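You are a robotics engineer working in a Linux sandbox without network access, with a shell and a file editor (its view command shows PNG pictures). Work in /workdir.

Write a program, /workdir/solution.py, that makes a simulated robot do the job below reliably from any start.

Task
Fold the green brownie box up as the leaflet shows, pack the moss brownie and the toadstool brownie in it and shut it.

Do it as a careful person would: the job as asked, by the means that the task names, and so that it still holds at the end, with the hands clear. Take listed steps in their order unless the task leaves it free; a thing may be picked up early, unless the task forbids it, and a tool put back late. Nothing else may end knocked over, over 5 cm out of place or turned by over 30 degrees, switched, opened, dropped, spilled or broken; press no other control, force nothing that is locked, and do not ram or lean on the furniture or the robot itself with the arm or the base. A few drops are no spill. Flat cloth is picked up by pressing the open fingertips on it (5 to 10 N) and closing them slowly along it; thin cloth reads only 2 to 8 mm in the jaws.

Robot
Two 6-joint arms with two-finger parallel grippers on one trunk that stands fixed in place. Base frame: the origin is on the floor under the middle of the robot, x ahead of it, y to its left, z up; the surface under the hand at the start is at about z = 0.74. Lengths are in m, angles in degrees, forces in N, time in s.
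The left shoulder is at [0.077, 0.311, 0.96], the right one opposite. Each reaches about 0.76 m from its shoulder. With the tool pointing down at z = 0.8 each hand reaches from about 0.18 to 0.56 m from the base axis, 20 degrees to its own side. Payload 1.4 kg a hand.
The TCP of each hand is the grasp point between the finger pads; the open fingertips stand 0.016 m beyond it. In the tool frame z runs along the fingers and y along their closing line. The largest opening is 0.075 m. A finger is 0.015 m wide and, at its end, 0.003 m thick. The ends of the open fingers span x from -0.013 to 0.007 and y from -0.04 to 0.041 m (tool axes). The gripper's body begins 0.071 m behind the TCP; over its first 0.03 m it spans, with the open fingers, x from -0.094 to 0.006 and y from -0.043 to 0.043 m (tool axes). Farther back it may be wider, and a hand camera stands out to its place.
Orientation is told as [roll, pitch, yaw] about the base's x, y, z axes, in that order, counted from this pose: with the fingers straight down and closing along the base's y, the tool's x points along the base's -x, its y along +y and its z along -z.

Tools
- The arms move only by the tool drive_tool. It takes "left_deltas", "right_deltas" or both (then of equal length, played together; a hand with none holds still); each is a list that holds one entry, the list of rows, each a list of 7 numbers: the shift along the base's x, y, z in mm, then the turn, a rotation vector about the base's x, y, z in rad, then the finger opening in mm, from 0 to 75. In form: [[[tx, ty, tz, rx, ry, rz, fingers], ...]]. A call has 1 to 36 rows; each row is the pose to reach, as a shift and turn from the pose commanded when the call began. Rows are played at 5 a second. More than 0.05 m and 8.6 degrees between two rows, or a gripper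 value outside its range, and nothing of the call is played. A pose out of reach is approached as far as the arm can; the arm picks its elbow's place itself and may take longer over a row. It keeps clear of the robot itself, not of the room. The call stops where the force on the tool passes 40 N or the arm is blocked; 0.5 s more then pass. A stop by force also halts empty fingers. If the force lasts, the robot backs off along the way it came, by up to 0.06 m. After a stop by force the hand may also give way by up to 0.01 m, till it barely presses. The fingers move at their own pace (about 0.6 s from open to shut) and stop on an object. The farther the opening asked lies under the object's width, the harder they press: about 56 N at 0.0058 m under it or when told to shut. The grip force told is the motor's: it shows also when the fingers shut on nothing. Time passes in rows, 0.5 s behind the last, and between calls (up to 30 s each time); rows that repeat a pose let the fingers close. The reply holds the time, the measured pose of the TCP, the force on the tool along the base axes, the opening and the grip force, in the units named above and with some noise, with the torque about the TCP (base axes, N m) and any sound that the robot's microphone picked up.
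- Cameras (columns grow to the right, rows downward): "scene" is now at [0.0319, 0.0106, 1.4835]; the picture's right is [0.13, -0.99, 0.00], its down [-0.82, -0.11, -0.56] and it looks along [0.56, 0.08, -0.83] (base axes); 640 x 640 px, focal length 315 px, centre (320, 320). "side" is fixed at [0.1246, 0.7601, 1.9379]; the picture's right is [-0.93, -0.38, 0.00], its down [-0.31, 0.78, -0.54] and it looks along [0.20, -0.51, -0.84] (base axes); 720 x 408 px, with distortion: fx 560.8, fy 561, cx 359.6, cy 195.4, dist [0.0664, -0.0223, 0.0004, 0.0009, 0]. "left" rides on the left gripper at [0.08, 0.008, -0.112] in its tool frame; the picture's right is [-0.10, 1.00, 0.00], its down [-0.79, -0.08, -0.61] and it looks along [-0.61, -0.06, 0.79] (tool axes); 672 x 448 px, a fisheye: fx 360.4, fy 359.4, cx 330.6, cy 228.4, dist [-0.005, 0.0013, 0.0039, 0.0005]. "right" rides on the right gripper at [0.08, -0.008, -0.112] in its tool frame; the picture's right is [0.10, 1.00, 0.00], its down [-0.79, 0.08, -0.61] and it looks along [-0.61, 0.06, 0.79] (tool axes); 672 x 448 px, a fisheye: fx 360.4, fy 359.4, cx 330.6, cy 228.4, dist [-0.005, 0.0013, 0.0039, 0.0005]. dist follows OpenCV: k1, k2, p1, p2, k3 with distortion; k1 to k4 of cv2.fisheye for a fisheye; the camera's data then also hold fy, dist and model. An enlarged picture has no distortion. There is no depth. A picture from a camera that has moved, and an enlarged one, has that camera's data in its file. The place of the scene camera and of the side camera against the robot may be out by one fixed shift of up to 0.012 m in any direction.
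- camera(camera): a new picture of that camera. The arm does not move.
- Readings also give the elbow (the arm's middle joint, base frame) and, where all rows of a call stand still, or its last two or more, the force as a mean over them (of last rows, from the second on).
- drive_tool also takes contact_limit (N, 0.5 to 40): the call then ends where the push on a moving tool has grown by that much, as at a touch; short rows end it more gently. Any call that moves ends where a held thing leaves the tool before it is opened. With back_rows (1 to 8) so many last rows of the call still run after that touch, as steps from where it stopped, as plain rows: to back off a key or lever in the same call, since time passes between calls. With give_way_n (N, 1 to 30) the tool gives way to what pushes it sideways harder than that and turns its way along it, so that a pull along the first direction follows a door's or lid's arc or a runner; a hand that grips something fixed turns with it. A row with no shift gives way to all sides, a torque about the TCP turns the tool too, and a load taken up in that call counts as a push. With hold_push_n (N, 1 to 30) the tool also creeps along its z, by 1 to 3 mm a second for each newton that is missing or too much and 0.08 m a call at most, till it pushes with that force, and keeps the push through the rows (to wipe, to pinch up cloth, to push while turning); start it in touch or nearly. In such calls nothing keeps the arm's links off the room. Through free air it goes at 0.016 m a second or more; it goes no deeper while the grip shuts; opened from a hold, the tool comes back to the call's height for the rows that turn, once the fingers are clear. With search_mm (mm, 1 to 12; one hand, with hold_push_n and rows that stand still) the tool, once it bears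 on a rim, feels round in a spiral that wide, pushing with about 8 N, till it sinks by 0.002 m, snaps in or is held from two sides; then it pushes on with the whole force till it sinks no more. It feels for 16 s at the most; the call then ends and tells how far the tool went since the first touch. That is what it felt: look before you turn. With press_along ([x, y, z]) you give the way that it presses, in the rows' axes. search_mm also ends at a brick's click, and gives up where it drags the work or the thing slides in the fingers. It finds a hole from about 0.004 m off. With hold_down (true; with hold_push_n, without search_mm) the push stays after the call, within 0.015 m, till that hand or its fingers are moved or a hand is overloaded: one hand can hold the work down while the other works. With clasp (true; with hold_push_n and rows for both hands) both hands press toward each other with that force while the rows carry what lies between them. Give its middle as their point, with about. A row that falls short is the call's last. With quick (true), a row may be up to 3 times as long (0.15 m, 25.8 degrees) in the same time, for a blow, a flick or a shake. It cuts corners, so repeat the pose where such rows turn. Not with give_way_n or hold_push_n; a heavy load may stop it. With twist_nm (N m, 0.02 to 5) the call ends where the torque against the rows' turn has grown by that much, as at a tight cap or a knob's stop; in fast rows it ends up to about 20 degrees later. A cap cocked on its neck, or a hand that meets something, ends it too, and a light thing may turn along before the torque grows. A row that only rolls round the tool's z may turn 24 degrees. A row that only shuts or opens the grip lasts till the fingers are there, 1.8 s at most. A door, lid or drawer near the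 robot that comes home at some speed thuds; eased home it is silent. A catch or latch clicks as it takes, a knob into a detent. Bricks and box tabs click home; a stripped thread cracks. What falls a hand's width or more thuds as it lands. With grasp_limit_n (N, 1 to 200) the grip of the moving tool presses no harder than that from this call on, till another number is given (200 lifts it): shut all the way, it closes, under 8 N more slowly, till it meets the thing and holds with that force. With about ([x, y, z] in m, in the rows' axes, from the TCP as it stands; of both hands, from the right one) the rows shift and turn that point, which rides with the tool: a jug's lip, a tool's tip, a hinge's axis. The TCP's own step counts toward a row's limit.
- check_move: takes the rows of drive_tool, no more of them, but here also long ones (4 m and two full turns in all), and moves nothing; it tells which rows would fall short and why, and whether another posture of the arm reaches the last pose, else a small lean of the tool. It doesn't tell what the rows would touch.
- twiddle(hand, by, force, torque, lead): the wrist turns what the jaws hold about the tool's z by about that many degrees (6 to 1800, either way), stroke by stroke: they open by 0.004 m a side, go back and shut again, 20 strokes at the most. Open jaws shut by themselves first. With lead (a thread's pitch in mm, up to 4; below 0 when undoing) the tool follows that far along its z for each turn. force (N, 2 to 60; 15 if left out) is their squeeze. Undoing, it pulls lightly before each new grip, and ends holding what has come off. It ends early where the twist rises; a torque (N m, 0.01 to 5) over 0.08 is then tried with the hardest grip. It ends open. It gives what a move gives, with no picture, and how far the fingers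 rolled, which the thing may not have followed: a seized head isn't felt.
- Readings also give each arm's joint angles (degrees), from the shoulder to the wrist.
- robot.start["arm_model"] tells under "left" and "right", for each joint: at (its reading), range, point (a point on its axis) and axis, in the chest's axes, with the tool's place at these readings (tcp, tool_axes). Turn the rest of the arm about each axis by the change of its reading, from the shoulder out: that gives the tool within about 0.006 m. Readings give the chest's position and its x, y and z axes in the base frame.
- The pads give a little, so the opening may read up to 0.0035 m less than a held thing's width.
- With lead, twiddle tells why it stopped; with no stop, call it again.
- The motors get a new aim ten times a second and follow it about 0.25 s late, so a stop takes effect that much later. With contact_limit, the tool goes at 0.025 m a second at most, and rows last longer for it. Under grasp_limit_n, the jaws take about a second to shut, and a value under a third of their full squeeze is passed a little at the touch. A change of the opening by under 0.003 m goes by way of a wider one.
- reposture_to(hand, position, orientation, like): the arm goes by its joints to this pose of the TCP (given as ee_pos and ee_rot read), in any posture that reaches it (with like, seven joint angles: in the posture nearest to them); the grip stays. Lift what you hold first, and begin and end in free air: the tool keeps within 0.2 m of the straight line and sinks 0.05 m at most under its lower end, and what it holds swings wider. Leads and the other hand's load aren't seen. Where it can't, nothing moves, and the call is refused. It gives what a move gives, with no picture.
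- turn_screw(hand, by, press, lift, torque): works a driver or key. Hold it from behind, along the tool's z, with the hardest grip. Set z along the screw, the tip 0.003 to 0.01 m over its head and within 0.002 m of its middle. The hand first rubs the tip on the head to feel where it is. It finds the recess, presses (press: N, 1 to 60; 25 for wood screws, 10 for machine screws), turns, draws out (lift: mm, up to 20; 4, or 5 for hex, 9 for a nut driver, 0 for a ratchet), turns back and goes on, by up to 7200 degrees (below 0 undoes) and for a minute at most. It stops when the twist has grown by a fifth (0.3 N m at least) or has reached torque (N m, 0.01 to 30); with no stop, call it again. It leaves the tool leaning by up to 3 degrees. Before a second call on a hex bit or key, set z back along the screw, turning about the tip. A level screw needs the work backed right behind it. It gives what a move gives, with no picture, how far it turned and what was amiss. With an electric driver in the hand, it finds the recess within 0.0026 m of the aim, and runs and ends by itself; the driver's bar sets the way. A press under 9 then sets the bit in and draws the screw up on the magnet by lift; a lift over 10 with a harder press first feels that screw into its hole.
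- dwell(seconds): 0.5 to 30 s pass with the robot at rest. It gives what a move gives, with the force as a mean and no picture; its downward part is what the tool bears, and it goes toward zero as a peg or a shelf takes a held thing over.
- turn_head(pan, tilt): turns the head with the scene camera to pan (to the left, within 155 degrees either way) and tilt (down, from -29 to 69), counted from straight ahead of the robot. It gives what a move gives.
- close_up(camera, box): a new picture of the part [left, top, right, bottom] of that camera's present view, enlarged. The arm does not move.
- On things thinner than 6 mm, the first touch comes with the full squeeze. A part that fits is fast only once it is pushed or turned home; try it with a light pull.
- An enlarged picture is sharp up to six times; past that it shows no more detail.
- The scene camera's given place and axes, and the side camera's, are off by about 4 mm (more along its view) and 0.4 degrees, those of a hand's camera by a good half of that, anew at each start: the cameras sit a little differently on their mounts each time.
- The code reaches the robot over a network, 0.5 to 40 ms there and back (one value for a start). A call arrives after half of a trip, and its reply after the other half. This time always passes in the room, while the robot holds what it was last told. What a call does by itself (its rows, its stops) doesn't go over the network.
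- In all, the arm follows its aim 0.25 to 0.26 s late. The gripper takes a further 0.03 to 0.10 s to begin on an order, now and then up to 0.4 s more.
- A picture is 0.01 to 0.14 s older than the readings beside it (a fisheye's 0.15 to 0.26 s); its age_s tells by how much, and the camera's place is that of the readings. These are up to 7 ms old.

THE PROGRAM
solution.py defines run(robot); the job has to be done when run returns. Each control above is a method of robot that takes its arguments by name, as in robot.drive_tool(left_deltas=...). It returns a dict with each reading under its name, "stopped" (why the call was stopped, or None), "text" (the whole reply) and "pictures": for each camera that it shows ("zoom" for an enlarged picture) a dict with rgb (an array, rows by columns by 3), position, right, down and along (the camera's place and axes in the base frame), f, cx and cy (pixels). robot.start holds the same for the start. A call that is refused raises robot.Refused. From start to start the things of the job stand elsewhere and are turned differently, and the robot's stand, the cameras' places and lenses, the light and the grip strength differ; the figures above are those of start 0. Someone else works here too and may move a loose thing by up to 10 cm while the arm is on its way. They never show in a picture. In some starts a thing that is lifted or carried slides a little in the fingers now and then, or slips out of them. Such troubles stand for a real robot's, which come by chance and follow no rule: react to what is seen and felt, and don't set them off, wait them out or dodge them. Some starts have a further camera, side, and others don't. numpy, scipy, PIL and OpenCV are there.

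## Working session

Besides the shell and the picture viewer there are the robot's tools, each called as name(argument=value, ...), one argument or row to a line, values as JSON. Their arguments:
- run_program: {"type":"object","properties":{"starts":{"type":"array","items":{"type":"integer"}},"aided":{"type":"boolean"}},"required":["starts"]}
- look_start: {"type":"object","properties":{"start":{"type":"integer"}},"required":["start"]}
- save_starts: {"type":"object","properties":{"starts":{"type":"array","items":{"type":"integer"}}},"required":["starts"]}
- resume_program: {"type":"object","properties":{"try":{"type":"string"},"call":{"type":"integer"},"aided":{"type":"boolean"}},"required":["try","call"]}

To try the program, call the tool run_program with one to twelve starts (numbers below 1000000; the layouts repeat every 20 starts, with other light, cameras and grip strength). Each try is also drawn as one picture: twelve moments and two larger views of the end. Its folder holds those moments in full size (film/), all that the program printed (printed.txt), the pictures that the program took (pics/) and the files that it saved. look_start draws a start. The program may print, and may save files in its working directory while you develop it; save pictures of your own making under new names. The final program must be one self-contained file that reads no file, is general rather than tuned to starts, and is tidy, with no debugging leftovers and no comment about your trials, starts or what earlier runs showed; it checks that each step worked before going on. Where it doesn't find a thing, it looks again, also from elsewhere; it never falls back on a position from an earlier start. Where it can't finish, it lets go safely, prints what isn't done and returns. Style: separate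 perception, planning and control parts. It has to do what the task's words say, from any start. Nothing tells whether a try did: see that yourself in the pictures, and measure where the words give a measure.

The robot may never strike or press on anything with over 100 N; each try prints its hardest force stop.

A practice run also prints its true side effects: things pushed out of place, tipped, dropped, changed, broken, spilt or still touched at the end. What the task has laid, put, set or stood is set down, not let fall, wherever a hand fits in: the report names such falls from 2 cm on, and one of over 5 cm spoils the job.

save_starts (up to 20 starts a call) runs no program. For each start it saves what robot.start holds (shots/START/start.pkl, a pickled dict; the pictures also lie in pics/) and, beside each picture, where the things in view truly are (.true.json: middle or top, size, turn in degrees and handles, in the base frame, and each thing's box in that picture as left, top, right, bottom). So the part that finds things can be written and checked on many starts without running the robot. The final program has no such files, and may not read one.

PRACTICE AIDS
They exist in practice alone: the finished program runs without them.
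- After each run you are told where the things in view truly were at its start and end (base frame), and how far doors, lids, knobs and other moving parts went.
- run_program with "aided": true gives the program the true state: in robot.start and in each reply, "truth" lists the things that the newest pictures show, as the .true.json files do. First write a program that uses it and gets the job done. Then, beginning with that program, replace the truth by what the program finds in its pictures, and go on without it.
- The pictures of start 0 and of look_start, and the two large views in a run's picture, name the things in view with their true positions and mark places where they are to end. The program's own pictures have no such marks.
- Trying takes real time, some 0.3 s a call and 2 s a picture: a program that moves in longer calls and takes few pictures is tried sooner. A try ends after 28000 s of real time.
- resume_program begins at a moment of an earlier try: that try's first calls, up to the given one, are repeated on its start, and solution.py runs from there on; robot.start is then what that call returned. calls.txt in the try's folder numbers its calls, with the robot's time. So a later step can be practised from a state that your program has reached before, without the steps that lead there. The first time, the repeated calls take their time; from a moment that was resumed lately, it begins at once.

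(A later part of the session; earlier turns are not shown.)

run_program(
  starts=[1,3,6,16,0,4,7,9,12],
  aided=true,
)

```text
start 1: the program ran to its end; ended at 938 s after 573 calls; force stops 0; side effects: bake box front is still touched; picture: runs/052_start1/film.png
truly, at the start (base frame, m): green brownie box middle [0.27, -0.127, 0.741], turned -177.0 degrees; moss brownie middle [0.402, 0.192, 0.758], turned -113.0 degrees; green brownie box inside top [0.27, -0.129, 0.743], turned -177.0 degrees; toadstool brownie middle [0.513, 0.146, 0.758], turned -113.0 degrees; marble brownie board middle [0.458, 0.169, 0.744], turned -113.0 degrees; forked fir half middle [0.408, 0.358, 0.788], turned -90.0 degrees; green brownie box back wall middle [0.276, -0.23, 0.741], turned to -0.0 degrees (shut 90.0, open 0.0); green brownie box left side middle [0.373, -0.122, 0.741], turned to -0.0 degrees (shut 90.0, open 0.0); pointed fir half middle [0.458, 0.358, 0.792], turned -90.0 degrees; cottage fence middle [0.358, 0.375, 0.771], turned -90.0 degrees; green brownie box inner wall middle [0.261, 0.045, 0.741], turned to -0.0 degrees (shut 90.0, open 0.0); green brownie box left back ear middle [0.378, -0.219, 0.741], turned to 0.0 degrees (shut 90.0, open 0.0); green brownie box right side middle [0.167, -0.133, 0.741], turned to -0.0 degrees (shut 90.0, open 0.0); green brownie box front wall middle [0.265, -0.024, 0.741], turned to -0.0 degrees (shut 90.0, open 0.0); green brownie box wall top middle [0.263, 0.011, 0.741], turned to -0.0 degrees (shut 90.0, open 0.0); green brownie box right back ear middle [0.173, -0.23, 0.741], turned to 0.0 degrees (shut 90.0, open 0.0)
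truly, at the end (base frame, m): green brownie box middle [0.415, -0.135, 0.741], turned -176.0 degrees; moss brownie middle [0.388, -0.147, 0.753], turned -176.0 degrees; green brownie box inside top [0.416, -0.137, 0.743], turned -176.0 degrees; toadstool brownie middle [0.448, -0.142, 0.753], turned -176.0 degrees; green brownie box front wall middle [0.411, -0.063, 0.773], turned to 89.6 degrees (shut 90.0, open 0.0); green brownie box wall top middle [0.411, -0.067, 0.805], turned to 83.7 degrees (shut 90.0, open 0.0); green brownie box inner wall middle [0.411, -0.07, 0.774], turned to 95.6 degrees (shut 90.0, open 0.0); green brownie box left front ear middle [0.453, -0.064, 0.773], turned to 89.6 degrees (shut 90.0, open 0.0); green brownie box right front ear middle [0.37, -0.069, 0.772], turned to 89.6 degrees (shut 90.0, open 0.0); green brownie box left side middle [0.487, -0.13, 0.773], turned to 90.0 degrees (shut 90.0, open 0.0); green brownie box right side middle [0.345, -0.14, 0.773], turned to 91.0 degrees (shut 90.0, open 0.0); green brownie box left back ear middle [0.462, -0.201, 0.773], turned to 88.9 degrees (shut 90.0, open 0.0); green brownie box right back ear middle [0.378, -0.206, 0.772], turned to 89.7 degrees (shut 90.0, open 0.0); green brownie box back wall middle [0.421, -0.227, 0.766], turned to 50.3 degrees (shut 90.0, open 0.0); green brownie box lid middle [0.422, -0.233, 0.855], turned to 51.6 degrees (shut 90.0, open 0.0); green brownie box left lid wing middle [0.486, -0.205, 0.854], turned to 91.5 degrees (shut 90.0, open 0.0)
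truly, parts that move: green brownie box back wall turns from 90 (shut) to 0 (open) degrees: -0 at the start, -2.2 to 90.4 on the way, 50.3 at the end; green brownie box left side turns from 90 (shut) to 0 (open) degrees: -0 at the start, -0 to 160.8 on the way, 90 at the end; green brownie box inner wall turns from 90 (shut) to 0 (open) degrees: -0 at the start, -0 to 109 on the way, 95.6 at the end; green brownie box left back ear turns from 90 (shut) to 0 (open) degrees: 0 at the start, -77.1 to 150.9 on the way, 88.9 at the end; green brownie box right side turns from 90 (shut) to 0 (open) degrees: -0 at the start, -0 to 160.8 on the way, 91 at the end; green brownie box front wall turns from 90 (shut) to 0 (open) degrees: -0 at the start, -7.9 to 90.4 on the way, 89.6 at the end; green brownie box wall top turns from 90 (shut) to 0 (open) degrees: -0 at the start, -0.4 to 97.6 on the way, 83.7 at the end; green brownie box right back ear turns from 90 (shut) to 0 (open) degrees: 0 at the start, -77.2 to 153.3 on the way, 89.7 at the end
Trying to click its tabs home: injected
Trying to tuck the lid in: the flap didn't go in
Trying to tuck the lid in: the flap didn't go in
Trying to tuck the lid in: the flap didn't go in
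Trying to tuck the lid in: right hand out of reach, approached as far as the arm can: row 10 (row 10: joint 4 at its end (1 is at the shoulder); short by 0.008 m and 3.0 degrees)
halted

start 3: the program ran to its end; ended at 532 s after 329 calls; force stops 0; side effects: none; picture: runs/052_start3/film.png
truly, at the start (base frame, m): green brownie box middle [0.489, -0.118, 0.741], turned 151.0 degrees; moss brownie middle [0.385, 0.184, 0.758], turned -79.0 degrees; green brownie box inside top [0.489, -0.12, 0.743], turned 151.0 degrees; toadstool brownie middle [0.502, 0.208, 0.758], turned -79.0 degrees; marble brownie board middle [0.444, 0.196, 0.744], turned -79.0 degrees; green brownie box right front ear middle [0.448, 0.017, 0.741], turned to -0.0 degrees (shut 90.0, open 0.0); green brownie box right back ear middle [0.352, -0.153, 0.741], turned to 0.0 degrees (shut 90.0, open 0.0); green brownie box right lid wing middle [0.31, -0.252, 0.741], turned to 0.0 degrees (shut 90.0, open 0.0); green brownie box right side middle [0.399, -0.068, 0.741], turned to -0.0 degrees (shut 90.0, open 0.0); green brownie box back wall middle [0.439, -0.208, 0.741], turned to -0.0 degrees (shut 90.0, open 0.0); cottage fence middle [0.458, 0.425, 0.771], turned -90.0 degrees; forked fir half middle [0.508, 0.408, 0.788], turned -90.0 degrees; green brownie box lid middle [0.391, -0.294, 0.741], turned to -0.0 degrees (shut 90.0, open 0.0); green brownie box inner wall middle [0.574, 0.032, 0.741], turned to -0.0 degrees (shut 90.0, open 0.0); green brownie box wall top middle [0.557, 0.002, 0.741], turned to -0.0 degrees (shut 90.0, open 0.0); green brownie box front wall middle [0.54, -0.028, 0.741], turned to -0.0 degrees (shut 90.0, open 0.0)
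truly, at the end (base frame, m): green brownie box middle [0.4, -0.227, 0.741], turned 177.0 degrees; moss brownie middle [0.385, 0.184, 0.758], turned -79.0 degrees; green brownie box inside top [0.4, -0.229, 0.743], turned 177.0 degrees; toadstool brownie middle [0.502, 0.208, 0.758], turned -79.0 degrees; wafer ridge roll middle [0.348, 0.47, 0.76], turned 0.0 degrees; green brownie box right lid wing middle [0.3, -0.427, 0.742], turned to 0.3 degrees (shut 90.0, open 0.0); marble wafer board middle [0.348, 0.47, 0.748], turned -90.0 degrees; green brownie box lid middle [0.391, -0.428, 0.742], turned to -0.0 degrees (shut 90.0, open 0.0); green brownie box right back ear middle [0.293, -0.32, 0.746], turned to 0.1 degrees (shut 90.0, open 0.0); green brownie box lid flap middle [0.386, -0.521, 0.742], turned to 0.1 degrees (shut 90.0, open 0.0); cottage fence middle [0.458, 0.425, 0.771], turned -90.0 degrees; green brownie box back wall middle [0.395, -0.33, 0.742], turned to 0.0 degrees (shut 90.0, open 0.0); cottage door middle [0.458, 0.522, 0.775], turned -90.0 degrees; forked fir half middle [0.508, 0.408, 0.788], turned -90.0 degrees; green brownie box left lid wing middle [0.481, -0.436, 0.742], turned to 0.2 degrees (shut 90.0, open 0.0); forked fir half middle [0.508, 0.512, 0.788], turned -90.0 degrees
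truly, parts that move: green brownie box right front ear turns from 90 (shut) to 0 (open) degrees: -0 at the start, -0 to 0.3 on the way, 0.1 at the end; green brownie box right back ear turns from 90 (shut) to 0 (open) degrees: 0 at the start, 0 to 0.1 on the way, 0.1 at the end; green brownie box right lid wing turns from 90 (shut) to 0 (open) degrees: 0 at the start, 0 to 0.4 on the way, 0.3 at the end; green brownie box right side turns from 90 (shut) to 0 (open) degrees: -0 at the start, -0 to 7.5 on the way, 7.5 at the end; green brownie box back wall turns from 90 (shut) to 0 (open) degrees: -0 at the start, -0 to 0.2 on the way, 0 at the end; green brownie box lid turns from 90 (shut) to 0 (open) degrees: -0 at the start, -0.2 to 0.1 on the way, -0 at the end; green brownie box inner wall turns from 90 (shut) to 0 (open) degrees: -0 at the start, -0 to -0 on the way, -0 at the end; green brownie box wall top turns from 90 (shut) to 0 (open) degrees: -0 at the start, -0.1 to -0 on the way, -0.1 at the end
Trying to fold the far side up: the card doesn't look as it should
Trying to fold the far side up: the card doesn't look as it should
Trying to fold the far side up: the card doesn't look as it should
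Trying to fold the far side up: the card doesn't look as it should
Not done: fold the far side up; fold the near side up; fold the near front ear in; fold the far front ear in; fold the far back ear in; fold the near back ear in; roll the front wall over; click its tabs home; fold the far wing up; fold the near wing up; fold the flap up; pack the moss brownie; pack the toadstool brownie; tuck the lid in; press the lid shut.

start 6: the program ran to its end; ended at 873 s after 514 calls; force stops 0; side effects: bake box back is still touched; bake box lid is still touched; picture: runs/052_start6/film.png
truly, at the start (base frame, m): green brownie box middle [0.448, -0.182, 0.741], turned 156.0 degrees; moss brownie middle [0.554, 0.151, 0.758], turned -120.0 degrees; green brownie box inside top [0.448, -0.183, 0.743], turned 156.0 degrees; toadstool brownie middle [0.658, 0.092, 0.758], turned -120.0 degrees; green brownie box right back ear middle [0.315, -0.229, 0.741], turned to 0.0 degrees (shut 90.0, open 0.0); green brownie box right side middle [0.354, -0.14, 0.741], turned to -0.0 degrees (shut 90.0, open 0.0); green brownie box back wall middle [0.407, -0.276, 0.741], turned to -0.0 degrees (shut 90.0, open 0.0); wafer ridge roll middle [0.348, 0.37, 0.76], turned 0.0 degrees; green brownie box right front ear middle [0.394, -0.051, 0.741], turned to -0.0 degrees (shut 90.0, open 0.0); marble wafer board middle [0.348, 0.37, 0.748], turned -90.0 degrees; green brownie box right lid wing middle [0.283, -0.332, 0.741], turned to 0.0 degrees (shut 90.0, open 0.0); green brownie box lid middle [0.367, -0.366, 0.741], turned to -0.0 degrees (shut 90.0, open 0.0); green brownie box front wall middle [0.49, -0.087, 0.741], turned to -0.0 degrees (shut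 90.0, open 0.0); cottage door middle [0.458, 0.422, 0.775], turned -90.0 degrees; green brownie box left back ear middle [0.503, -0.313, 0.741], turned to 0.0 degrees (shut 90.0, open 0.0); green brownie box left side middle [0.543, -0.223, 0.741], turned to -0.0 degrees (shut 90.0, open 0.0)
truly, at the end (base frame, m): green brownie box middle [0.414, -0.125, 0.741], turned -175.0 degrees; moss brownie middle [0.385, -0.14, 0.753], turned -173.0 degrees; green brownie box inside top [0.415, -0.127, 0.743], turned -175.0 degrees; toadstool brownie middle [0.443, -0.134, 0.753], turned -176.0 degrees; green brownie box back wall middle [0.42, -0.196, 0.773], turned to 90.4 degrees (shut 90.0, open 0.0); green brownie box left back ear middle [0.462, -0.189, 0.774], turned to 90.0 degrees (shut 90.0, open 0.0); green brownie box lid flap middle [0.408, -0.046, 0.812], turned to 54.0 degrees (shut 90.0, open 0.0); green brownie box lid middle [0.415, -0.131, 0.817], turned to 78.5 degrees (shut 90.0, open 0.0); green brownie box wall top middle [0.409, -0.057, 0.805], turned to 82.3 degrees (shut 90.0, open 0.0); green brownie box right back ear middle [0.377, -0.196, 0.774], turned to 90.0 degrees (shut 90.0, open 0.0); green brownie box front wall middle [0.409, -0.053, 0.773], turned to 89.6 degrees (shut 90.0, open 0.0); green brownie box inner wall middle [0.409, -0.06, 0.774], turned to 97.0 degrees (shut 90.0, open 0.0); green brownie box left front ear middle [0.451, -0.053, 0.774], turned to 89.6 degrees (shut 90.0, open 0.0); green brownie box right front ear middle [0.366, -0.06, 0.774], turned to 89.6 degrees (shut 90.0, open 0.0); green brownie box left lid wing middle [0.481, -0.117, 0.795], turned to 91.2 degrees (shut 90.0, open 0.0); green brownie box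 left side middle [0.486, -0.119, 0.773], turned to 88.8 degrees (shut 90.0, open 0.0)
truly, parts that move: green brownie box right back ear turns from 90 (shut) to 0 (open) degrees: 0 at the start, -77.3 to 152.8 on the way, 90 at the end; green brownie box right side turns from 90 (shut) to 0 (open) degrees: -0 at the start, -0 to 160.9 on the way, 88.8 at the end; green brownie box back wall turns from 90 (shut) to 0 (open) degrees: -0 at the start, -2.4 to 90.4 on the way, 90.4 at the end; green brownie box right front ear turns from 90 (shut) to 0 (open) degrees: -0 at the start, -77.4 to 150.3 on the way, 89.6 at the end; green brownie box right lid wing turns from 90 (shut) to 0 (open) degrees: 0 at the start, -0.9 to 157.5 on the way, 92.3 at the end; green brownie box lid turns from 90 (shut) to 0 (open) degrees: -0 at the start, -2.4 to 84.4 on the way, 78.5 at the end; green brownie box front wall turns from 90 (shut) to 0 (open) degrees: -0 at the start, -8.4 to 90.4 on the way, 89.6 at the end; green brownie box left back ear turns from 90 (shut) to 0 (open) degrees: 0 at the start, -70 to 151 on the way, 90 at the end
Trying to fold the near wing up: injected
Trying to tuck the lid in: the flap didn't go in
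Trying to tuck the lid in: the flap didn't go in
Trying to tuck the lid in: the flap didn't go in
Trying to tuck the lid in: the flap didn't go in
halted

start 16: the program ran to its end; ended at 854 s after 493 calls; force stops 0; side effects: none; picture: runs/052_start16/film.png
truly, at the start (base frame, m): green brownie box middle [0.352, -0.098, 0.741], turned -171.0 degrees; moss brownie middle [0.576, 0.132, 0.758], turned 95.0 degrees; green brownie box inside top [0.353, -0.099, 0.743], turned -171.0 degrees; toadstool brownie middle [0.457, 0.122, 0.758], turned 95.0 degrees; green brownie box inner wall middle [0.325, 0.073, 0.741], turned to -0.0 degrees (shut 90.0, open 0.0); forked fir half middle [0.458, 0.308, 0.788], turned -90.0 degrees; cottage fence middle [0.408, 0.325, 0.771], turned -90.0 degrees; green brownie box wall top middle [0.33, 0.039, 0.741], turned to -0.0 degrees (shut 90.0, open 0.0); pointed fir half middle [0.508, 0.308, 0.792], turned -90.0 degrees; marble brownie board middle [0.517, 0.127, 0.744], turned 95.0 degrees; green brownie box front wall middle [0.336, 0.004, 0.741], turned to -0.0 degrees (shut 90.0, open 0.0); wafer ridge roll middle [0.298, 0.37, 0.76], turned 0.0 degrees; green brownie box left front ear middle [0.439, 0.015, 0.741], turned to -0.0 degrees (shut 90.0, open 0.0); green brownie box right side middle [0.251, -0.114, 0.741], turned to -0.0 degrees (shut 90.0, open 0.0); green brownie box right back ear middle [0.266, -0.21, 0.741], turned to 0.0 degrees (shut 90.0, open 0.0); marble wafer board middle [0.298, 0.37, 0.748], turned -90.0 degrees
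truly, at the end (base frame, m): green brownie box middle [0.413, -0.123, 0.741], turned -174.0 degrees; moss brownie middle [0.387, -0.138, 0.753], turned 6.0 degrees; green brownie box inside top [0.413, -0.125, 0.743], turned -174.0 degrees; toadstool brownie middle [0.448, -0.135, 0.753], turned 6.0 degrees; wafer ridge roll middle [0.298, 0.37, 0.76], turned 0.0 degrees; marble wafer board middle [0.298, 0.37, 0.748], turned -90.0 degrees; cottage door middle [0.408, 0.422, 0.775], turned -90.0 degrees; cottage fence middle [0.408, 0.325, 0.771], turned -90.0 degrees; forked fir half middle [0.458, 0.412, 0.788], turned -90.0 degrees; forked fir half middle [0.458, 0.308, 0.788], turned -90.0 degrees; fir drying rack middle [0.458, 0.36, 0.749], turned -90.0 degrees; pointed fir half middle [0.508, 0.412, 0.792], turned -90.0 degrees; pointed fir half middle [0.508, 0.308, 0.792], turned -90.0 degrees; green brownie box right back ear middle [0.378, -0.196, 0.773], turned to 89.5 degrees (shut 90.0, open 0.0); green brownie box back wall middle [0.42, -0.196, 0.773], turned to 88.1 degrees (shut 90.0, open 0.0); green brownie box left back ear middle [0.461, -0.188, 0.773], turned to 89.5 degrees (shut 90.0, open 0.0)
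truly, parts that move: green brownie box inner wall turns from 90 (shut) to 0 (open) degrees: -0 at the start, -0 to 109.6 on the way, 95.6 at the end; green brownie box wall top turns from 90 (shut) to 0 (open) degrees: -0 at the start, -0.3 to 97.3 on the way, 83.9 at the end; green brownie box front wall turns from 90 (shut) to 0 (open) degrees: -0 at the start, -7.6 to 90.4 on the way, 89.6 at the end; green brownie box left front ear turns from 90 (shut) to 0 (open) degrees: -0 at the start, -73.2 to 150.1 on the way, 89.6 at the end; green brownie box right side turns from 90 (shut) to 0 (open) degrees: -0 at the start, -0 to 161 on the way, 90.9 at the end; green brownie box right back ear turns from 90 (shut) to 0 (open) degrees: 0 at the start, -77.7 to 152.7 on the way, 89.5 at the end; green brownie box right lid wing turns from 90 (shut) to 0 (open) degrees: 0 at the start, 0 to 157.2 on the way, 92.7 at the end; green brownie box lid flap turns from 90 (shut) to 0 (open) degrees: -0 at the start, -18.6 to 96.2 on the way, 85 at the end
Trying to fold the flap up: injected
Trying to tuck the lid in: the flap didn't go in
Trying to tuck the lid in: the flap didn't go in
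Trying to press the lid shut: injected
The box is folded, packed and shut.

start 0: the program ran to its end; ended at 693 s after 407 calls; force stops 0; side effects: bake box lid is still touched; picture: runs/052_start0/film.png
truly, at the start (base frame, m): green brownie box middle [0.409, -0.101, 0.741], turned 162.0 degrees; moss brownie middle [0.554, 0.136, 0.758], turned -113.0 degrees; green brownie box inside top [0.409, -0.103, 0.743], turned 162.0 degrees; toadstool brownie middle [0.664, 0.089, 0.758], turned -113.0 degrees; green brownie box back wall middle [0.377, -0.199, 0.741], turned to -0.0 degrees (shut 90.0, open 0.0); green brownie box right back ear middle [0.281, -0.161, 0.741], turned to 0.0 degrees (shut 90.0, open 0.0); green brownie box right side middle [0.312, -0.068, 0.741], turned to -0.0 degrees (shut 90.0, open 0.0); green brownie box lid middle [0.346, -0.292, 0.741], turned to -0.0 degrees (shut 90.0, open 0.0); wafer ridge roll middle [0.298, 0.37, 0.76], turned 0.0 degrees; green brownie box right lid wing middle [0.259, -0.267, 0.741], turned to 0.0 degrees (shut 90.0, open 0.0); green brownie box left back ear middle [0.476, -0.226, 0.741], turned to 0.0 degrees (shut 90.0, open 0.0); cottage door middle [0.408, 0.422, 0.775], turned -90.0 degrees; marble wafer board middle [0.298, 0.37, 0.748], turned -90.0 degrees; green brownie box left side middle [0.507, -0.134, 0.741], turned to -0.0 degrees (shut 90.0, open 0.0); green brownie box left lid wing middle [0.43, -0.324, 0.741], turned to 0.0 degrees (shut 90.0, open 0.0); forked fir half middle [0.458, 0.412, 0.788], turned -90.0 degrees
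truly, at the end (base frame, m): green brownie box middle [0.41, -0.06, 0.741], turned 180.0 degrees; moss brownie middle [0.377, -0.073, 0.753], turned -177.0 degrees; green brownie box inside top [0.41, -0.062, 0.743], turned 180.0 degrees; toadstool brownie middle [0.437, -0.076, 0.753], turned -179.0 degrees; green brownie box back wall middle [0.41, -0.14, 0.772], turned to 75.2 degrees (shut 90.0, open 0.0); green brownie box lid flap middle [0.41, -0.076, 0.933], turned to 55.8 degrees (shut 90.0, open 0.0); green brownie box lid middle [0.41, -0.125, 0.865], turned to 35.2 degrees (shut 90.0, open 0.0); green brownie box left back ear middle [0.452, -0.129, 0.773], turned to 89.4 degrees (shut 90.0, open 0.0); green brownie box right back ear middle [0.368, -0.128, 0.773], turned to 89.9 degrees (shut 90.0, open 0.0); green brownie box wall top middle [0.411, 0.008, 0.805], turned to 87.9 degrees (shut 90.0, open 0.0); green brownie box right lid wing middle [0.345, -0.101, 0.86], turned to 93.9 degrees (shut 90.0, open 0.0); green brownie box left lid wing middle [0.476, -0.102, 0.86], turned to 92.7 degrees (shut 90.0, open 0.0); green brownie box inner wall middle [0.411, 0.004, 0.774], turned to 91.5 degrees (shut 90.0, open 0.0); green brownie box front wall middle [0.411, 0.012, 0.773], turned to 89.6 degrees (shut 90.0, open 0.0); green brownie box right front ear middle [0.369, 0.008, 0.773], turned to 89.6 degrees (shut 90.0, open 0.0); green brownie box left front ear middle [0.453, 0.008, 0.773], turned to 89.6 degrees (shut 90.0, open 0.0)
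truly, parts that move: green brownie box back wall turns from 90 (shut) to 0 (open) degrees: -0 at the start, -2.1 to 90.4 on the way, 75.2 at the end; green brownie box right back ear turns from 90 (shut) to 0 (open) degrees: 0 at the start, -77.3 to 152.3 on the way, 89.9 at the end; green brownie box right side turns from 90 (shut) to 0 (open) degrees: -0 at the start, -0 to 160.9 on the way, 90 at the end; green brownie box lid turns from 90 (shut) to 0 (open) degrees: -0 at the start, -0.5 to 63.5 on the way, 35.2 at the end; green brownie box right lid wing turns from 90 (shut) to 0 (open) degrees: 0 at the start, 0 to 157.6 on the way, 93.9 at the end; green brownie box left back ear turns from 90 (shut) to 0 (open) degrees: 0 at the start, -75 to 151 on the way, 89.4 at the end; green brownie box left side turns from 90 (shut) to 0 (open) degrees: -0 at the start, -0 to 160.2 on the way, 89.2 at the end; green brownie box left lid wing turns from 90 (shut) to 0 (open) degrees: 0 at the start, 0 to 156.2 on the way, 92.7 at the end
The box is folded, packed and shut.

start 4: the program ran to its end; ended at 756 s after 479 calls; force stops 0; side effects: toadstool brownie was let fall 3 cm into its place; picture: runs/052_start4/film.png
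truly, at the start (base frame, m): green brownie box middle [0.365, -0.176, 0.741], turned 171.0 degrees; moss brownie middle [0.345, 0.155, 0.758], turned -109.0 degrees; green brownie box inside top [0.364, -0.178, 0.743], turned 171.0 degrees; toadstool brownie middle [0.459, 0.117, 0.758], turned -109.0 degrees; cottage door middle [0.358, 0.472, 0.775], turned -90.0 degrees; forked fir half middle [0.408, 0.462, 0.788], turned -90.0 degrees; pointed fir half middle [0.458, 0.462, 0.792], turned -90.0 degrees; cottage fence middle [0.358, 0.375, 0.771], turned -90.0 degrees; forked fir half middle [0.408, 0.358, 0.788], turned -90.0 degrees; fir drying rack middle [0.408, 0.41, 0.749], turned -90.0 degrees; wafer ridge roll middle [0.248, 0.42, 0.76], turned 0.0 degrees; pointed fir half middle [0.458, 0.358, 0.792], turned -90.0 degrees; marble wafer board middle [0.248, 0.42, 0.748], turned -90.0 degrees; green brownie box right side middle [0.263, -0.16, 0.741], turned to -0.0 degrees (shut 90.0, open 0.0); green brownie box right back ear middle [0.247, -0.256, 0.741], turned to 0.0 degrees (shut 90.0, open 0.0); green brownie box right front ear middle [0.279, -0.063, 0.741], turned to -0.0 degrees (shut 90.0, open 0.0)
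truly, at the end (base frame, m): green brownie box middle [0.346, -0.217, 0.741], turned 146.0 degrees; moss brownie middle [0.32, -0.207, 0.753], turned 145.0 degrees; green brownie box inside top [0.345, -0.219, 0.743], turned 146.0 degrees; toadstool brownie middle [0.437, -0.168, 0.782], turned 144.0 degrees; green brownie box lid flap middle [0.215, -0.411, 0.88], turned to 53.1 degrees (shut 90.0, open 0.0); green brownie box left lid wing middle [0.307, -0.393, 0.837], turned to 91.3 degrees (shut 90.0, open 0.0); green brownie box lid middle [0.246, -0.365, 0.816], turned to -0.8 degrees (shut 90.0, open 0.0); cottage door middle [0.358, 0.472, 0.775], turned -90.0 degrees; wafer ridge roll middle [0.248, 0.42, 0.76], turned 0.0 degrees; green brownie box right lid wing middle [0.198, -0.319, 0.837], turned to 92.9 degrees (shut 90.0, open 0.0); cottage fence middle [0.358, 0.375, 0.771], turned -90.0 degrees; marble wafer board middle [0.248, 0.42, 0.748], turned -90.0 degrees; forked fir half middle [0.408, 0.462, 0.788], turned -90.0 degrees; forked fir half middle [0.408, 0.358, 0.788], turned -90.0 degrees; fir drying rack middle [0.408, 0.41, 0.749], turned -90.0 degrees; green brownie box left back ear middle [0.343, -0.298, 0.774], turned to 88.6 degrees (shut 90.0, open 0.0)
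truly, parts that move: green brownie box right side turns from 90 (shut) to 0 (open) degrees: -0 at the start, -0 to 161 on the way, 90.4 at the end; green brownie box right back ear turns from 90 (shut) to 0 (open) degrees: 0 at the start, -77.7 to 152.7 on the way, 89.5 at the end; green brownie box right front ear turns from 90 (shut) to 0 (open) degrees: -0 at the start, -77.7 to 150.2 on the way, 89.6 at the end; green brownie box lid flap turns from 90 (shut) to 0 (open) degrees: -0 at the start, -13.1 to 95.6 on the way, 53.1 at the end; green brownie box right lid wing turns from 90 (shut) to 0 (open) degrees: 0 at the start, -1.3 to 157.7 on the way, 92.9 at the end; green brownie box lid turns from 90 (shut) to 0 (open) degrees: -0 at the start, -1.6 to 8 on the way, -0.8 at the end; green brownie box left back ear turns from 90 (shut) to 0 (open) degrees: 0 at the start, -75.2 to 150.1 on the way, 88.6 at the end; green brownie box back wall turns from 90 (shut) to 0 (open) degrees: -0 at the start, -2.1 to 88.5 on the way, 35.3 at the end
Trying to click its tabs home: the card doesn't look as it should
Trying to roll the front wall over: the card doesn't look as it should
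Trying to pack the toadstool brownie: stopped in row 7 (left hand): the held thing left the tool; the commanded pose is now the measured one
Trying to pack the toadstool brownie: the toadstool brownie isn't to be seen
Trying to pack the toadstool brownie: the toadstool brownie isn't to be seen
halted

start 7: the program ran to its end; ended at 96 s after 78 calls; force stops 0; side effects: none; picture: runs/052_start7/film.png
truly, at the start (base frame, m): green brownie box middle [0.272, -0.033, 0.741], turned 167.0 degrees; moss brownie middle [0.417, 0.313, 0.758], turned 108.0 degrees; green brownie box inside top [0.272, -0.034, 0.743], turned 167.0 degrees; toadstool brownie middle [0.303, 0.275, 0.758], turned 108.0 degrees; marble brownie board middle [0.36, 0.294, 0.744], turned 108.0 degrees; green brownie box front wall middle [0.295, 0.068, 0.741], turned to -0.0 degrees (shut 90.0, open 0.0); green brownie box wall top middle [0.302, 0.102, 0.741], turned to -0.0 degrees (shut 90.0, open 0.0); green brownie box right front ear middle [0.193, 0.085, 0.741], turned to -0.0 degrees (shut 90.0, open 0.0); green brownie box right side middle [0.171, -0.01, 0.741], turned to -0.0 degrees (shut 90.0, open 0.0); green brownie box inner wall middle [0.31, 0.136, 0.741], turned to -0.0 degrees (shut 90.0, open 0.0); green brownie box left front ear middle [0.394, 0.04, 0.741], turned to -0.0 degrees (shut 90.0, open 0.0); green brownie box left side middle [0.373, -0.055, 0.741], turned to -0.0 degrees (shut 90.0, open 0.0); forked fir half middle [0.408, 0.458, 0.788], turned -90.0 degrees; green brownie box back wall middle [0.25, -0.133, 0.741], turned to -0.0 degrees (shut 90.0, open 0.0); cottage fence middle [0.358, 0.475, 0.771], turned -90.0 degrees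; pointed fir half middle [0.458, 0.458, 0.792], turned -90.0 degrees
truly, at the end (base frame, m): green brownie box middle [0.272, -0.033, 0.741], turned 167.0 degrees; moss brownie middle [0.417, 0.313, 0.758], turned 108.0 degrees; green brownie box inside top [0.272, -0.034, 0.743], turned 167.0 degrees; toadstool brownie middle [0.303, 0.275, 0.758], turned 108.0 degrees; green brownie box right back ear middle [0.15, -0.106, 0.741], turned to 0.0 degrees (shut 90.0, open 0.0); green brownie box back wall middle [0.25, -0.133, 0.741], turned to -0.0 degrees (shut 90.0, open 0.0); green brownie box right side middle [0.171, -0.01, 0.741], turned to -0.0 degrees (shut 90.0, open 0.0); green brownie box right lid wing middle [0.14, -0.213, 0.741], turned to 0.0 degrees (shut 90.0, open 0.0); green brownie box lid middle [0.229, -0.229, 0.741], turned to -0.0 degrees (shut 90.0, open 0.0); green brownie box left back ear middle [0.352, -0.15, 0.741], turned to 0.0 degrees (shut 90.0, open 0.0); green brownie box left side middle [0.373, -0.055, 0.741], turned to -0.0 degrees (shut 90.0, open 0.0); green brownie box right front ear middle [0.193, 0.085, 0.741], turned to -0.0 degrees (shut 90.0, open 0.0); cottage fence middle [0.358, 0.475, 0.771], turned -90.0 degrees; green brownie box front wall middle [0.295, 0.068, 0.741], turned to -0.0 degrees (shut 90.0, open 0.0); green brownie box left lid wing middle [0.316, -0.252, 0.741], turned to 0.0 degrees (shut 90.0, open 0.0); wafer ridge roll middle [0.248, 0.52, 0.76], turned 0.0 degrees
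truly, parts that move: green brownie box front wall turns from 90 (shut) to 0 (open) degrees: -0 at the start, -0 to -0 on the way, -0 at the end; green brownie box wall top turns from 90 (shut) to 0 (open) degrees: -0 at the start, -0 to -0 on the way, -0 at the end; green brownie box right front ear turns from 90 (shut) to 0 (open) degrees: -0 at the start, -0 to -0 on the way, -0 at the end; green brownie box right side turns from 90 (shut) to 0 (open) degrees: -0 at the start, -0 to -0 on the way, -0 at the end; green brownie box inner wall turns from 90 (shut) to 0 (open) degrees: -0 at the start, -0 to -0 on the way, -0 at the end; green brownie box left front ear turns from 90 (shut) to 0 (open) degrees: -0 at the start, -0 to -0 on the way, -0 at the end; green brownie box left side turns from 90 (shut) to 0 (open) degrees: -0 at the start, -0 to -0 on the way, -0 at the end; green brownie box back wall turns from 90 (shut) to 0 (open) degrees: -0 at the start, -0 to -0 on the way, -0 at the end
Trying to loosen the near side: the card doesn't look as it should
Trying to loosen the near side: the card doesn't look as it should
Trying to loosen the near side: the card doesn't look as it should
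Trying to loosen the near side: the card doesn't look as it should
Trying to loosen the near side: the card doesn't look as it should
halted

start 9: the program ran to its end; ended at 456 s after 287 calls; force stops 1, the hardest at 40 N; side effects: bake box right side is still touched; picture: runs/052_start9/film.png
truly, at the start (base frame, m): green brownie box middle [0.365, -0.219, 0.741], turned 166.0 degrees; moss brownie middle [0.369, 0.096, 0.758], turned -101.0 degrees; green brownie box inside top [0.364, -0.221, 0.743], turned 166.0 degrees; toadstool brownie middle [0.487, 0.073, 0.758], turned -101.0 degrees; cottage door middle [0.408, 0.372, 0.775], turned -90.0 degrees; forked fir half middle [0.458, 0.362, 0.788], turned -90.0 degrees; pointed fir half middle [0.508, 0.362, 0.792], turned -90.0 degrees; wafer ridge roll middle [0.298, 0.32, 0.76], turned 0.0 degrees; marble wafer board middle [0.298, 0.32, 0.748], turned -90.0 degrees; cottage fence middle [0.408, 0.275, 0.771], turned -90.0 degrees; fir drying rack middle [0.458, 0.31, 0.749], turned -90.0 degrees; green brownie box right side middle [0.264, -0.195, 0.741], turned to -0.0 degrees (shut 90.0, open 0.0); green brownie box back wall middle [0.341, -0.32, 0.741], turned to -0.0 degrees (shut 90.0, open 0.0); green brownie box right back ear middle [0.242, -0.29, 0.741], turned to 0.0 degrees (shut 90.0, open 0.0); forked fir half middle [0.458, 0.258, 0.788], turned -90.0 degrees; green brownie box front wall middle [0.389, -0.119, 0.741], turned to -0.0 degrees (shut 90.0, open 0.0)
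truly, at the end (base frame, m): green brownie box middle [0.382, -0.215, 0.741], turned 180.0 degrees; moss brownie middle [0.369, 0.096, 0.758], turned -101.0 degrees; green brownie box inside top [0.382, -0.217, 0.743], turned 180.0 degrees; toadstool brownie middle [0.487, 0.073, 0.758], turned -101.0 degrees; green brownie box right side middle [0.314, -0.215, 0.773], turned to 96.8 degrees (shut 90.0, open 0.0); green brownie box left side middle [0.484, -0.216, 0.748], turned to 12.4 degrees (shut 90.0, open 0.0); green brownie box right front ear middle [0.294, -0.125, 0.775], turned to -44.2 degrees (shut 90.0, open 0.0); green brownie box front wall middle [0.383, -0.112, 0.742], turned to 0.1 degrees (shut 90.0, open 0.0); green brownie box left back ear middle [0.483, -0.314, 0.748], turned to 0.1 degrees (shut 90.0, open 0.0); green brownie box wall top middle [0.383, -0.077, 0.742], turned to -0.0 degrees (shut 90.0, open 0.0); green brownie box back wall middle [0.381, -0.318, 0.742], turned to 0.3 degrees (shut 90.0, open 0.0); green brownie box right back ear middle [0.293, -0.304, 0.775], turned to -44.3 degrees (shut 90.0, open 0.0); green brownie box left front ear middle [0.485, -0.118, 0.748], turned to -0.1 degrees (shut 90.0, open 0.0); green brownie box inner wall middle [0.383, -0.043, 0.742], turned to -0.1 degrees (shut 90.0, open 0.0); green brownie box left lid wing middle [0.471, -0.42, 0.742], turned to 0.4 degrees (shut 90.0, open 0.0); green brownie box lid middle [0.38, -0.416, 0.742], turned to -0.5 degrees (shut 90.0, open 0.0)
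truly, parts that move: green brownie box right side turns from 90 (shut) to 0 (open) degrees: -0 at the start, -0 to 161.2 on the way, 96.8 at the end; green brownie box back wall turns from 90 (shut) to 0 (open) degrees: -0 at the start, -0.1 to 0.3 on the way, 0.3 at the end; green brownie box right back ear turns from 90 (shut) to 0 (open) degrees: 0 at the start, -78.1 to 0.1 on the way, -44.3 at the end; green brownie box front wall turns from 90 (shut) to 0 (open) degrees: -0 at the start, -0 to 0.5 on the way, 0.1 at the end; green brownie box lid turns from 90 (shut) to 0 (open) degrees: -0 at the start, -0.5 to 0.1 on the way, -0.5 at the end; green brownie box right lid wing turns from 90 (shut) to 0 (open) degrees: 0 at the start, 0 to 0.5 on the way, 0.5 at the end; green brownie box lid flap turns from 90 (shut) to 0 (open) degrees: -0 at the start, -0 to 0.6 on the way, 0.5 at the end; green brownie box left lid wing turns from 90 (shut) to 0 (open) degrees: 0 at the start, 0 to 0.4 on the way, 0.4 at the end
Trying to fold the far side up: the card doesn't look as it should
Trying to fold the far side up: the card doesn't look as it should
Trying to fold the near side up: the card doesn't look as it should
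Trying to fold the far side up: the card doesn't look as it should
Trying to fold the far side up: stopped in row 28 (left hand): the force on the tool passed its limit at 40 N (the readings are from after the stop); the commanded pose is now the measured one
halted

start 12: the program ran to its end; ended at 911 s after 551 calls; force stops 0; side effects: bake box back is still touched; bake box lid is still touched; picture: runs/052_start12/film.png
truly, at the start (base frame, m): green brownie box middle [0.358, 0.021, 0.741], turned 161.0 degrees; moss brownie middle [0.465, 0.263, 0.758], turned 73.0 degrees; green brownie box inside top [0.357, 0.02, 0.743], turned 161.0 degrees; toadstool brownie middle [0.35, 0.298, 0.758], turned 73.0 degrees; green brownie box right back ear middle [0.228, -0.037, 0.741], turned to 0.0 degrees (shut 90.0, open 0.0); green brownie box right side middle [0.26, 0.056, 0.741], turned to -0.0 degrees (shut 90.0, open 0.0); green brownie box back wall middle [0.323, -0.076, 0.741], turned to -0.0 degrees (shut 90.0, open 0.0); green brownie box right lid wing middle [0.204, -0.142, 0.741], turned to 0.0 degrees (shut 90.0, open 0.0); marble brownie board middle [0.408, 0.281, 0.744], turned 73.0 degrees; green brownie box lid middle [0.291, -0.168, 0.741], turned to -0.0 degrees (shut 90.0, open 0.0); green brownie box right front ear middle [0.293, 0.148, 0.741], turned to -0.0 degrees (shut 90.0, open 0.0); cottage fence middle [0.358, 0.475, 0.771], turned -90.0 degrees; green brownie box left back ear middle [0.422, -0.105, 0.741], turned to 0.0 degrees (shut 90.0, open 0.0); forked fir half middle [0.408, 0.458, 0.788], turned -90.0 degrees; green brownie box front wall middle [0.392, 0.119, 0.741], turned to -0.0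 degrees (shut 90.0, open 0.0); green brownie box left side middle [0.455, -0.013, 0.741], turned to -0.0 degrees (shut 90.0, open 0.0)
truly, at the end (base frame, m): green brownie box middle [0.4, -0.139, 0.741], turned -180.0 degrees; moss brownie middle [0.369, -0.151, 0.753], turned 1.0 degrees; green brownie box inside top [0.4, -0.141, 0.743], turned -180.0 degrees; toadstool brownie middle [0.428, -0.147, 0.753], turned 0.0 degrees; green brownie box back wall middle [0.4, -0.212, 0.773], turned to 88.6 degrees (shut 90.0, open 0.0); green brownie box left back ear middle [0.442, -0.208, 0.773], turned to 89.5 degrees (shut 90.0, open 0.0); green brownie box wall top middle [0.399, -0.071, 0.805], turned to 84.2 degrees (shut 90.0, open 0.0); green brownie box lid middle [0.4, -0.15, 0.827], turned to 71.3 degrees (shut 90.0, open 0.0); green brownie box front wall middle [0.399, -0.067, 0.773], turned to 89.6 degrees (shut 90.0, open 0.0); green brownie box lid flap middle [0.399, -0.066, 0.835], turned to 54.8 degrees (shut 90.0, open 0.0); green brownie box inner wall middle [0.399, -0.075, 0.774], turned to 95.1 degrees (shut 90.0, open 0.0); green brownie box right back ear middle [0.358, -0.208, 0.773], turned to 89.6 degrees (shut 90.0, open 0.0); green brownie box right front ear middle [0.358, -0.071, 0.773], turned to 89.6 degrees (shut 90.0, open 0.0); green brownie box left front ear middle [0.441, -0.071, 0.773], turned to 89.6 degrees (shut 90.0, open 0.0); green brownie box left lid wing middle [0.466, -0.138, 0.806], turned to 91.7 degrees (shut 90.0, open 0.0); green brownie box right lid wing middle [0.334, -0.139, 0.807], turned to 92.4 degrees (shut 90.0, open 0.0)
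truly, parts that move: green brownie box right back ear turns from 90 (shut) to 0 (open) degrees: 0 at the start, -77.7 to 153.4 on the way, 89.6 at the end; green brownie box right side turns from 90 (shut) to 0 (open) degrees: -0 at the start, -0 to 161 on the way, 90.9 at the end; green brownie box back wall turns from 90 (shut) to 0 (open) degrees: -0 at the start, -2 to 90.4 on the way, 88.6 at the end; green brownie box right lid wing turns from 90 (shut) to 0 (open) degrees: 0 at the start, 0 to 157.6 on the way, 92.4 at the end; green brownie box lid turns from 90 (shut) to 0 (open) degrees: -0 at the start, -1.6 to 84.4 on the way, 71.3 at the end; green brownie box right front ear turns from 90 (shut) to 0 (open) degrees: -0 at the start, -77.7 to 150.8 on the way, 89.6 at the end; green brownie box left back ear turns from 90 (shut) to 0 (open) degrees: 0 at the start, -75.1 to 150.5 on the way, 89.5 at the end; green brownie box front wall turns from 90 (shut) to 0 (open) degrees: -0 at the start, -7.6 to 90.4 on the way, 89.6 at the end
Trying to tuck the lid in: the flap didn't go in
Trying to tuck the lid in: the flap didn't go in
Trying to tuck the lid in: the flap didn't go in
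Trying to tuck the lid in: the flap didn't go in
Trying to tuck the lid in: the flap didn't go in
halted
```

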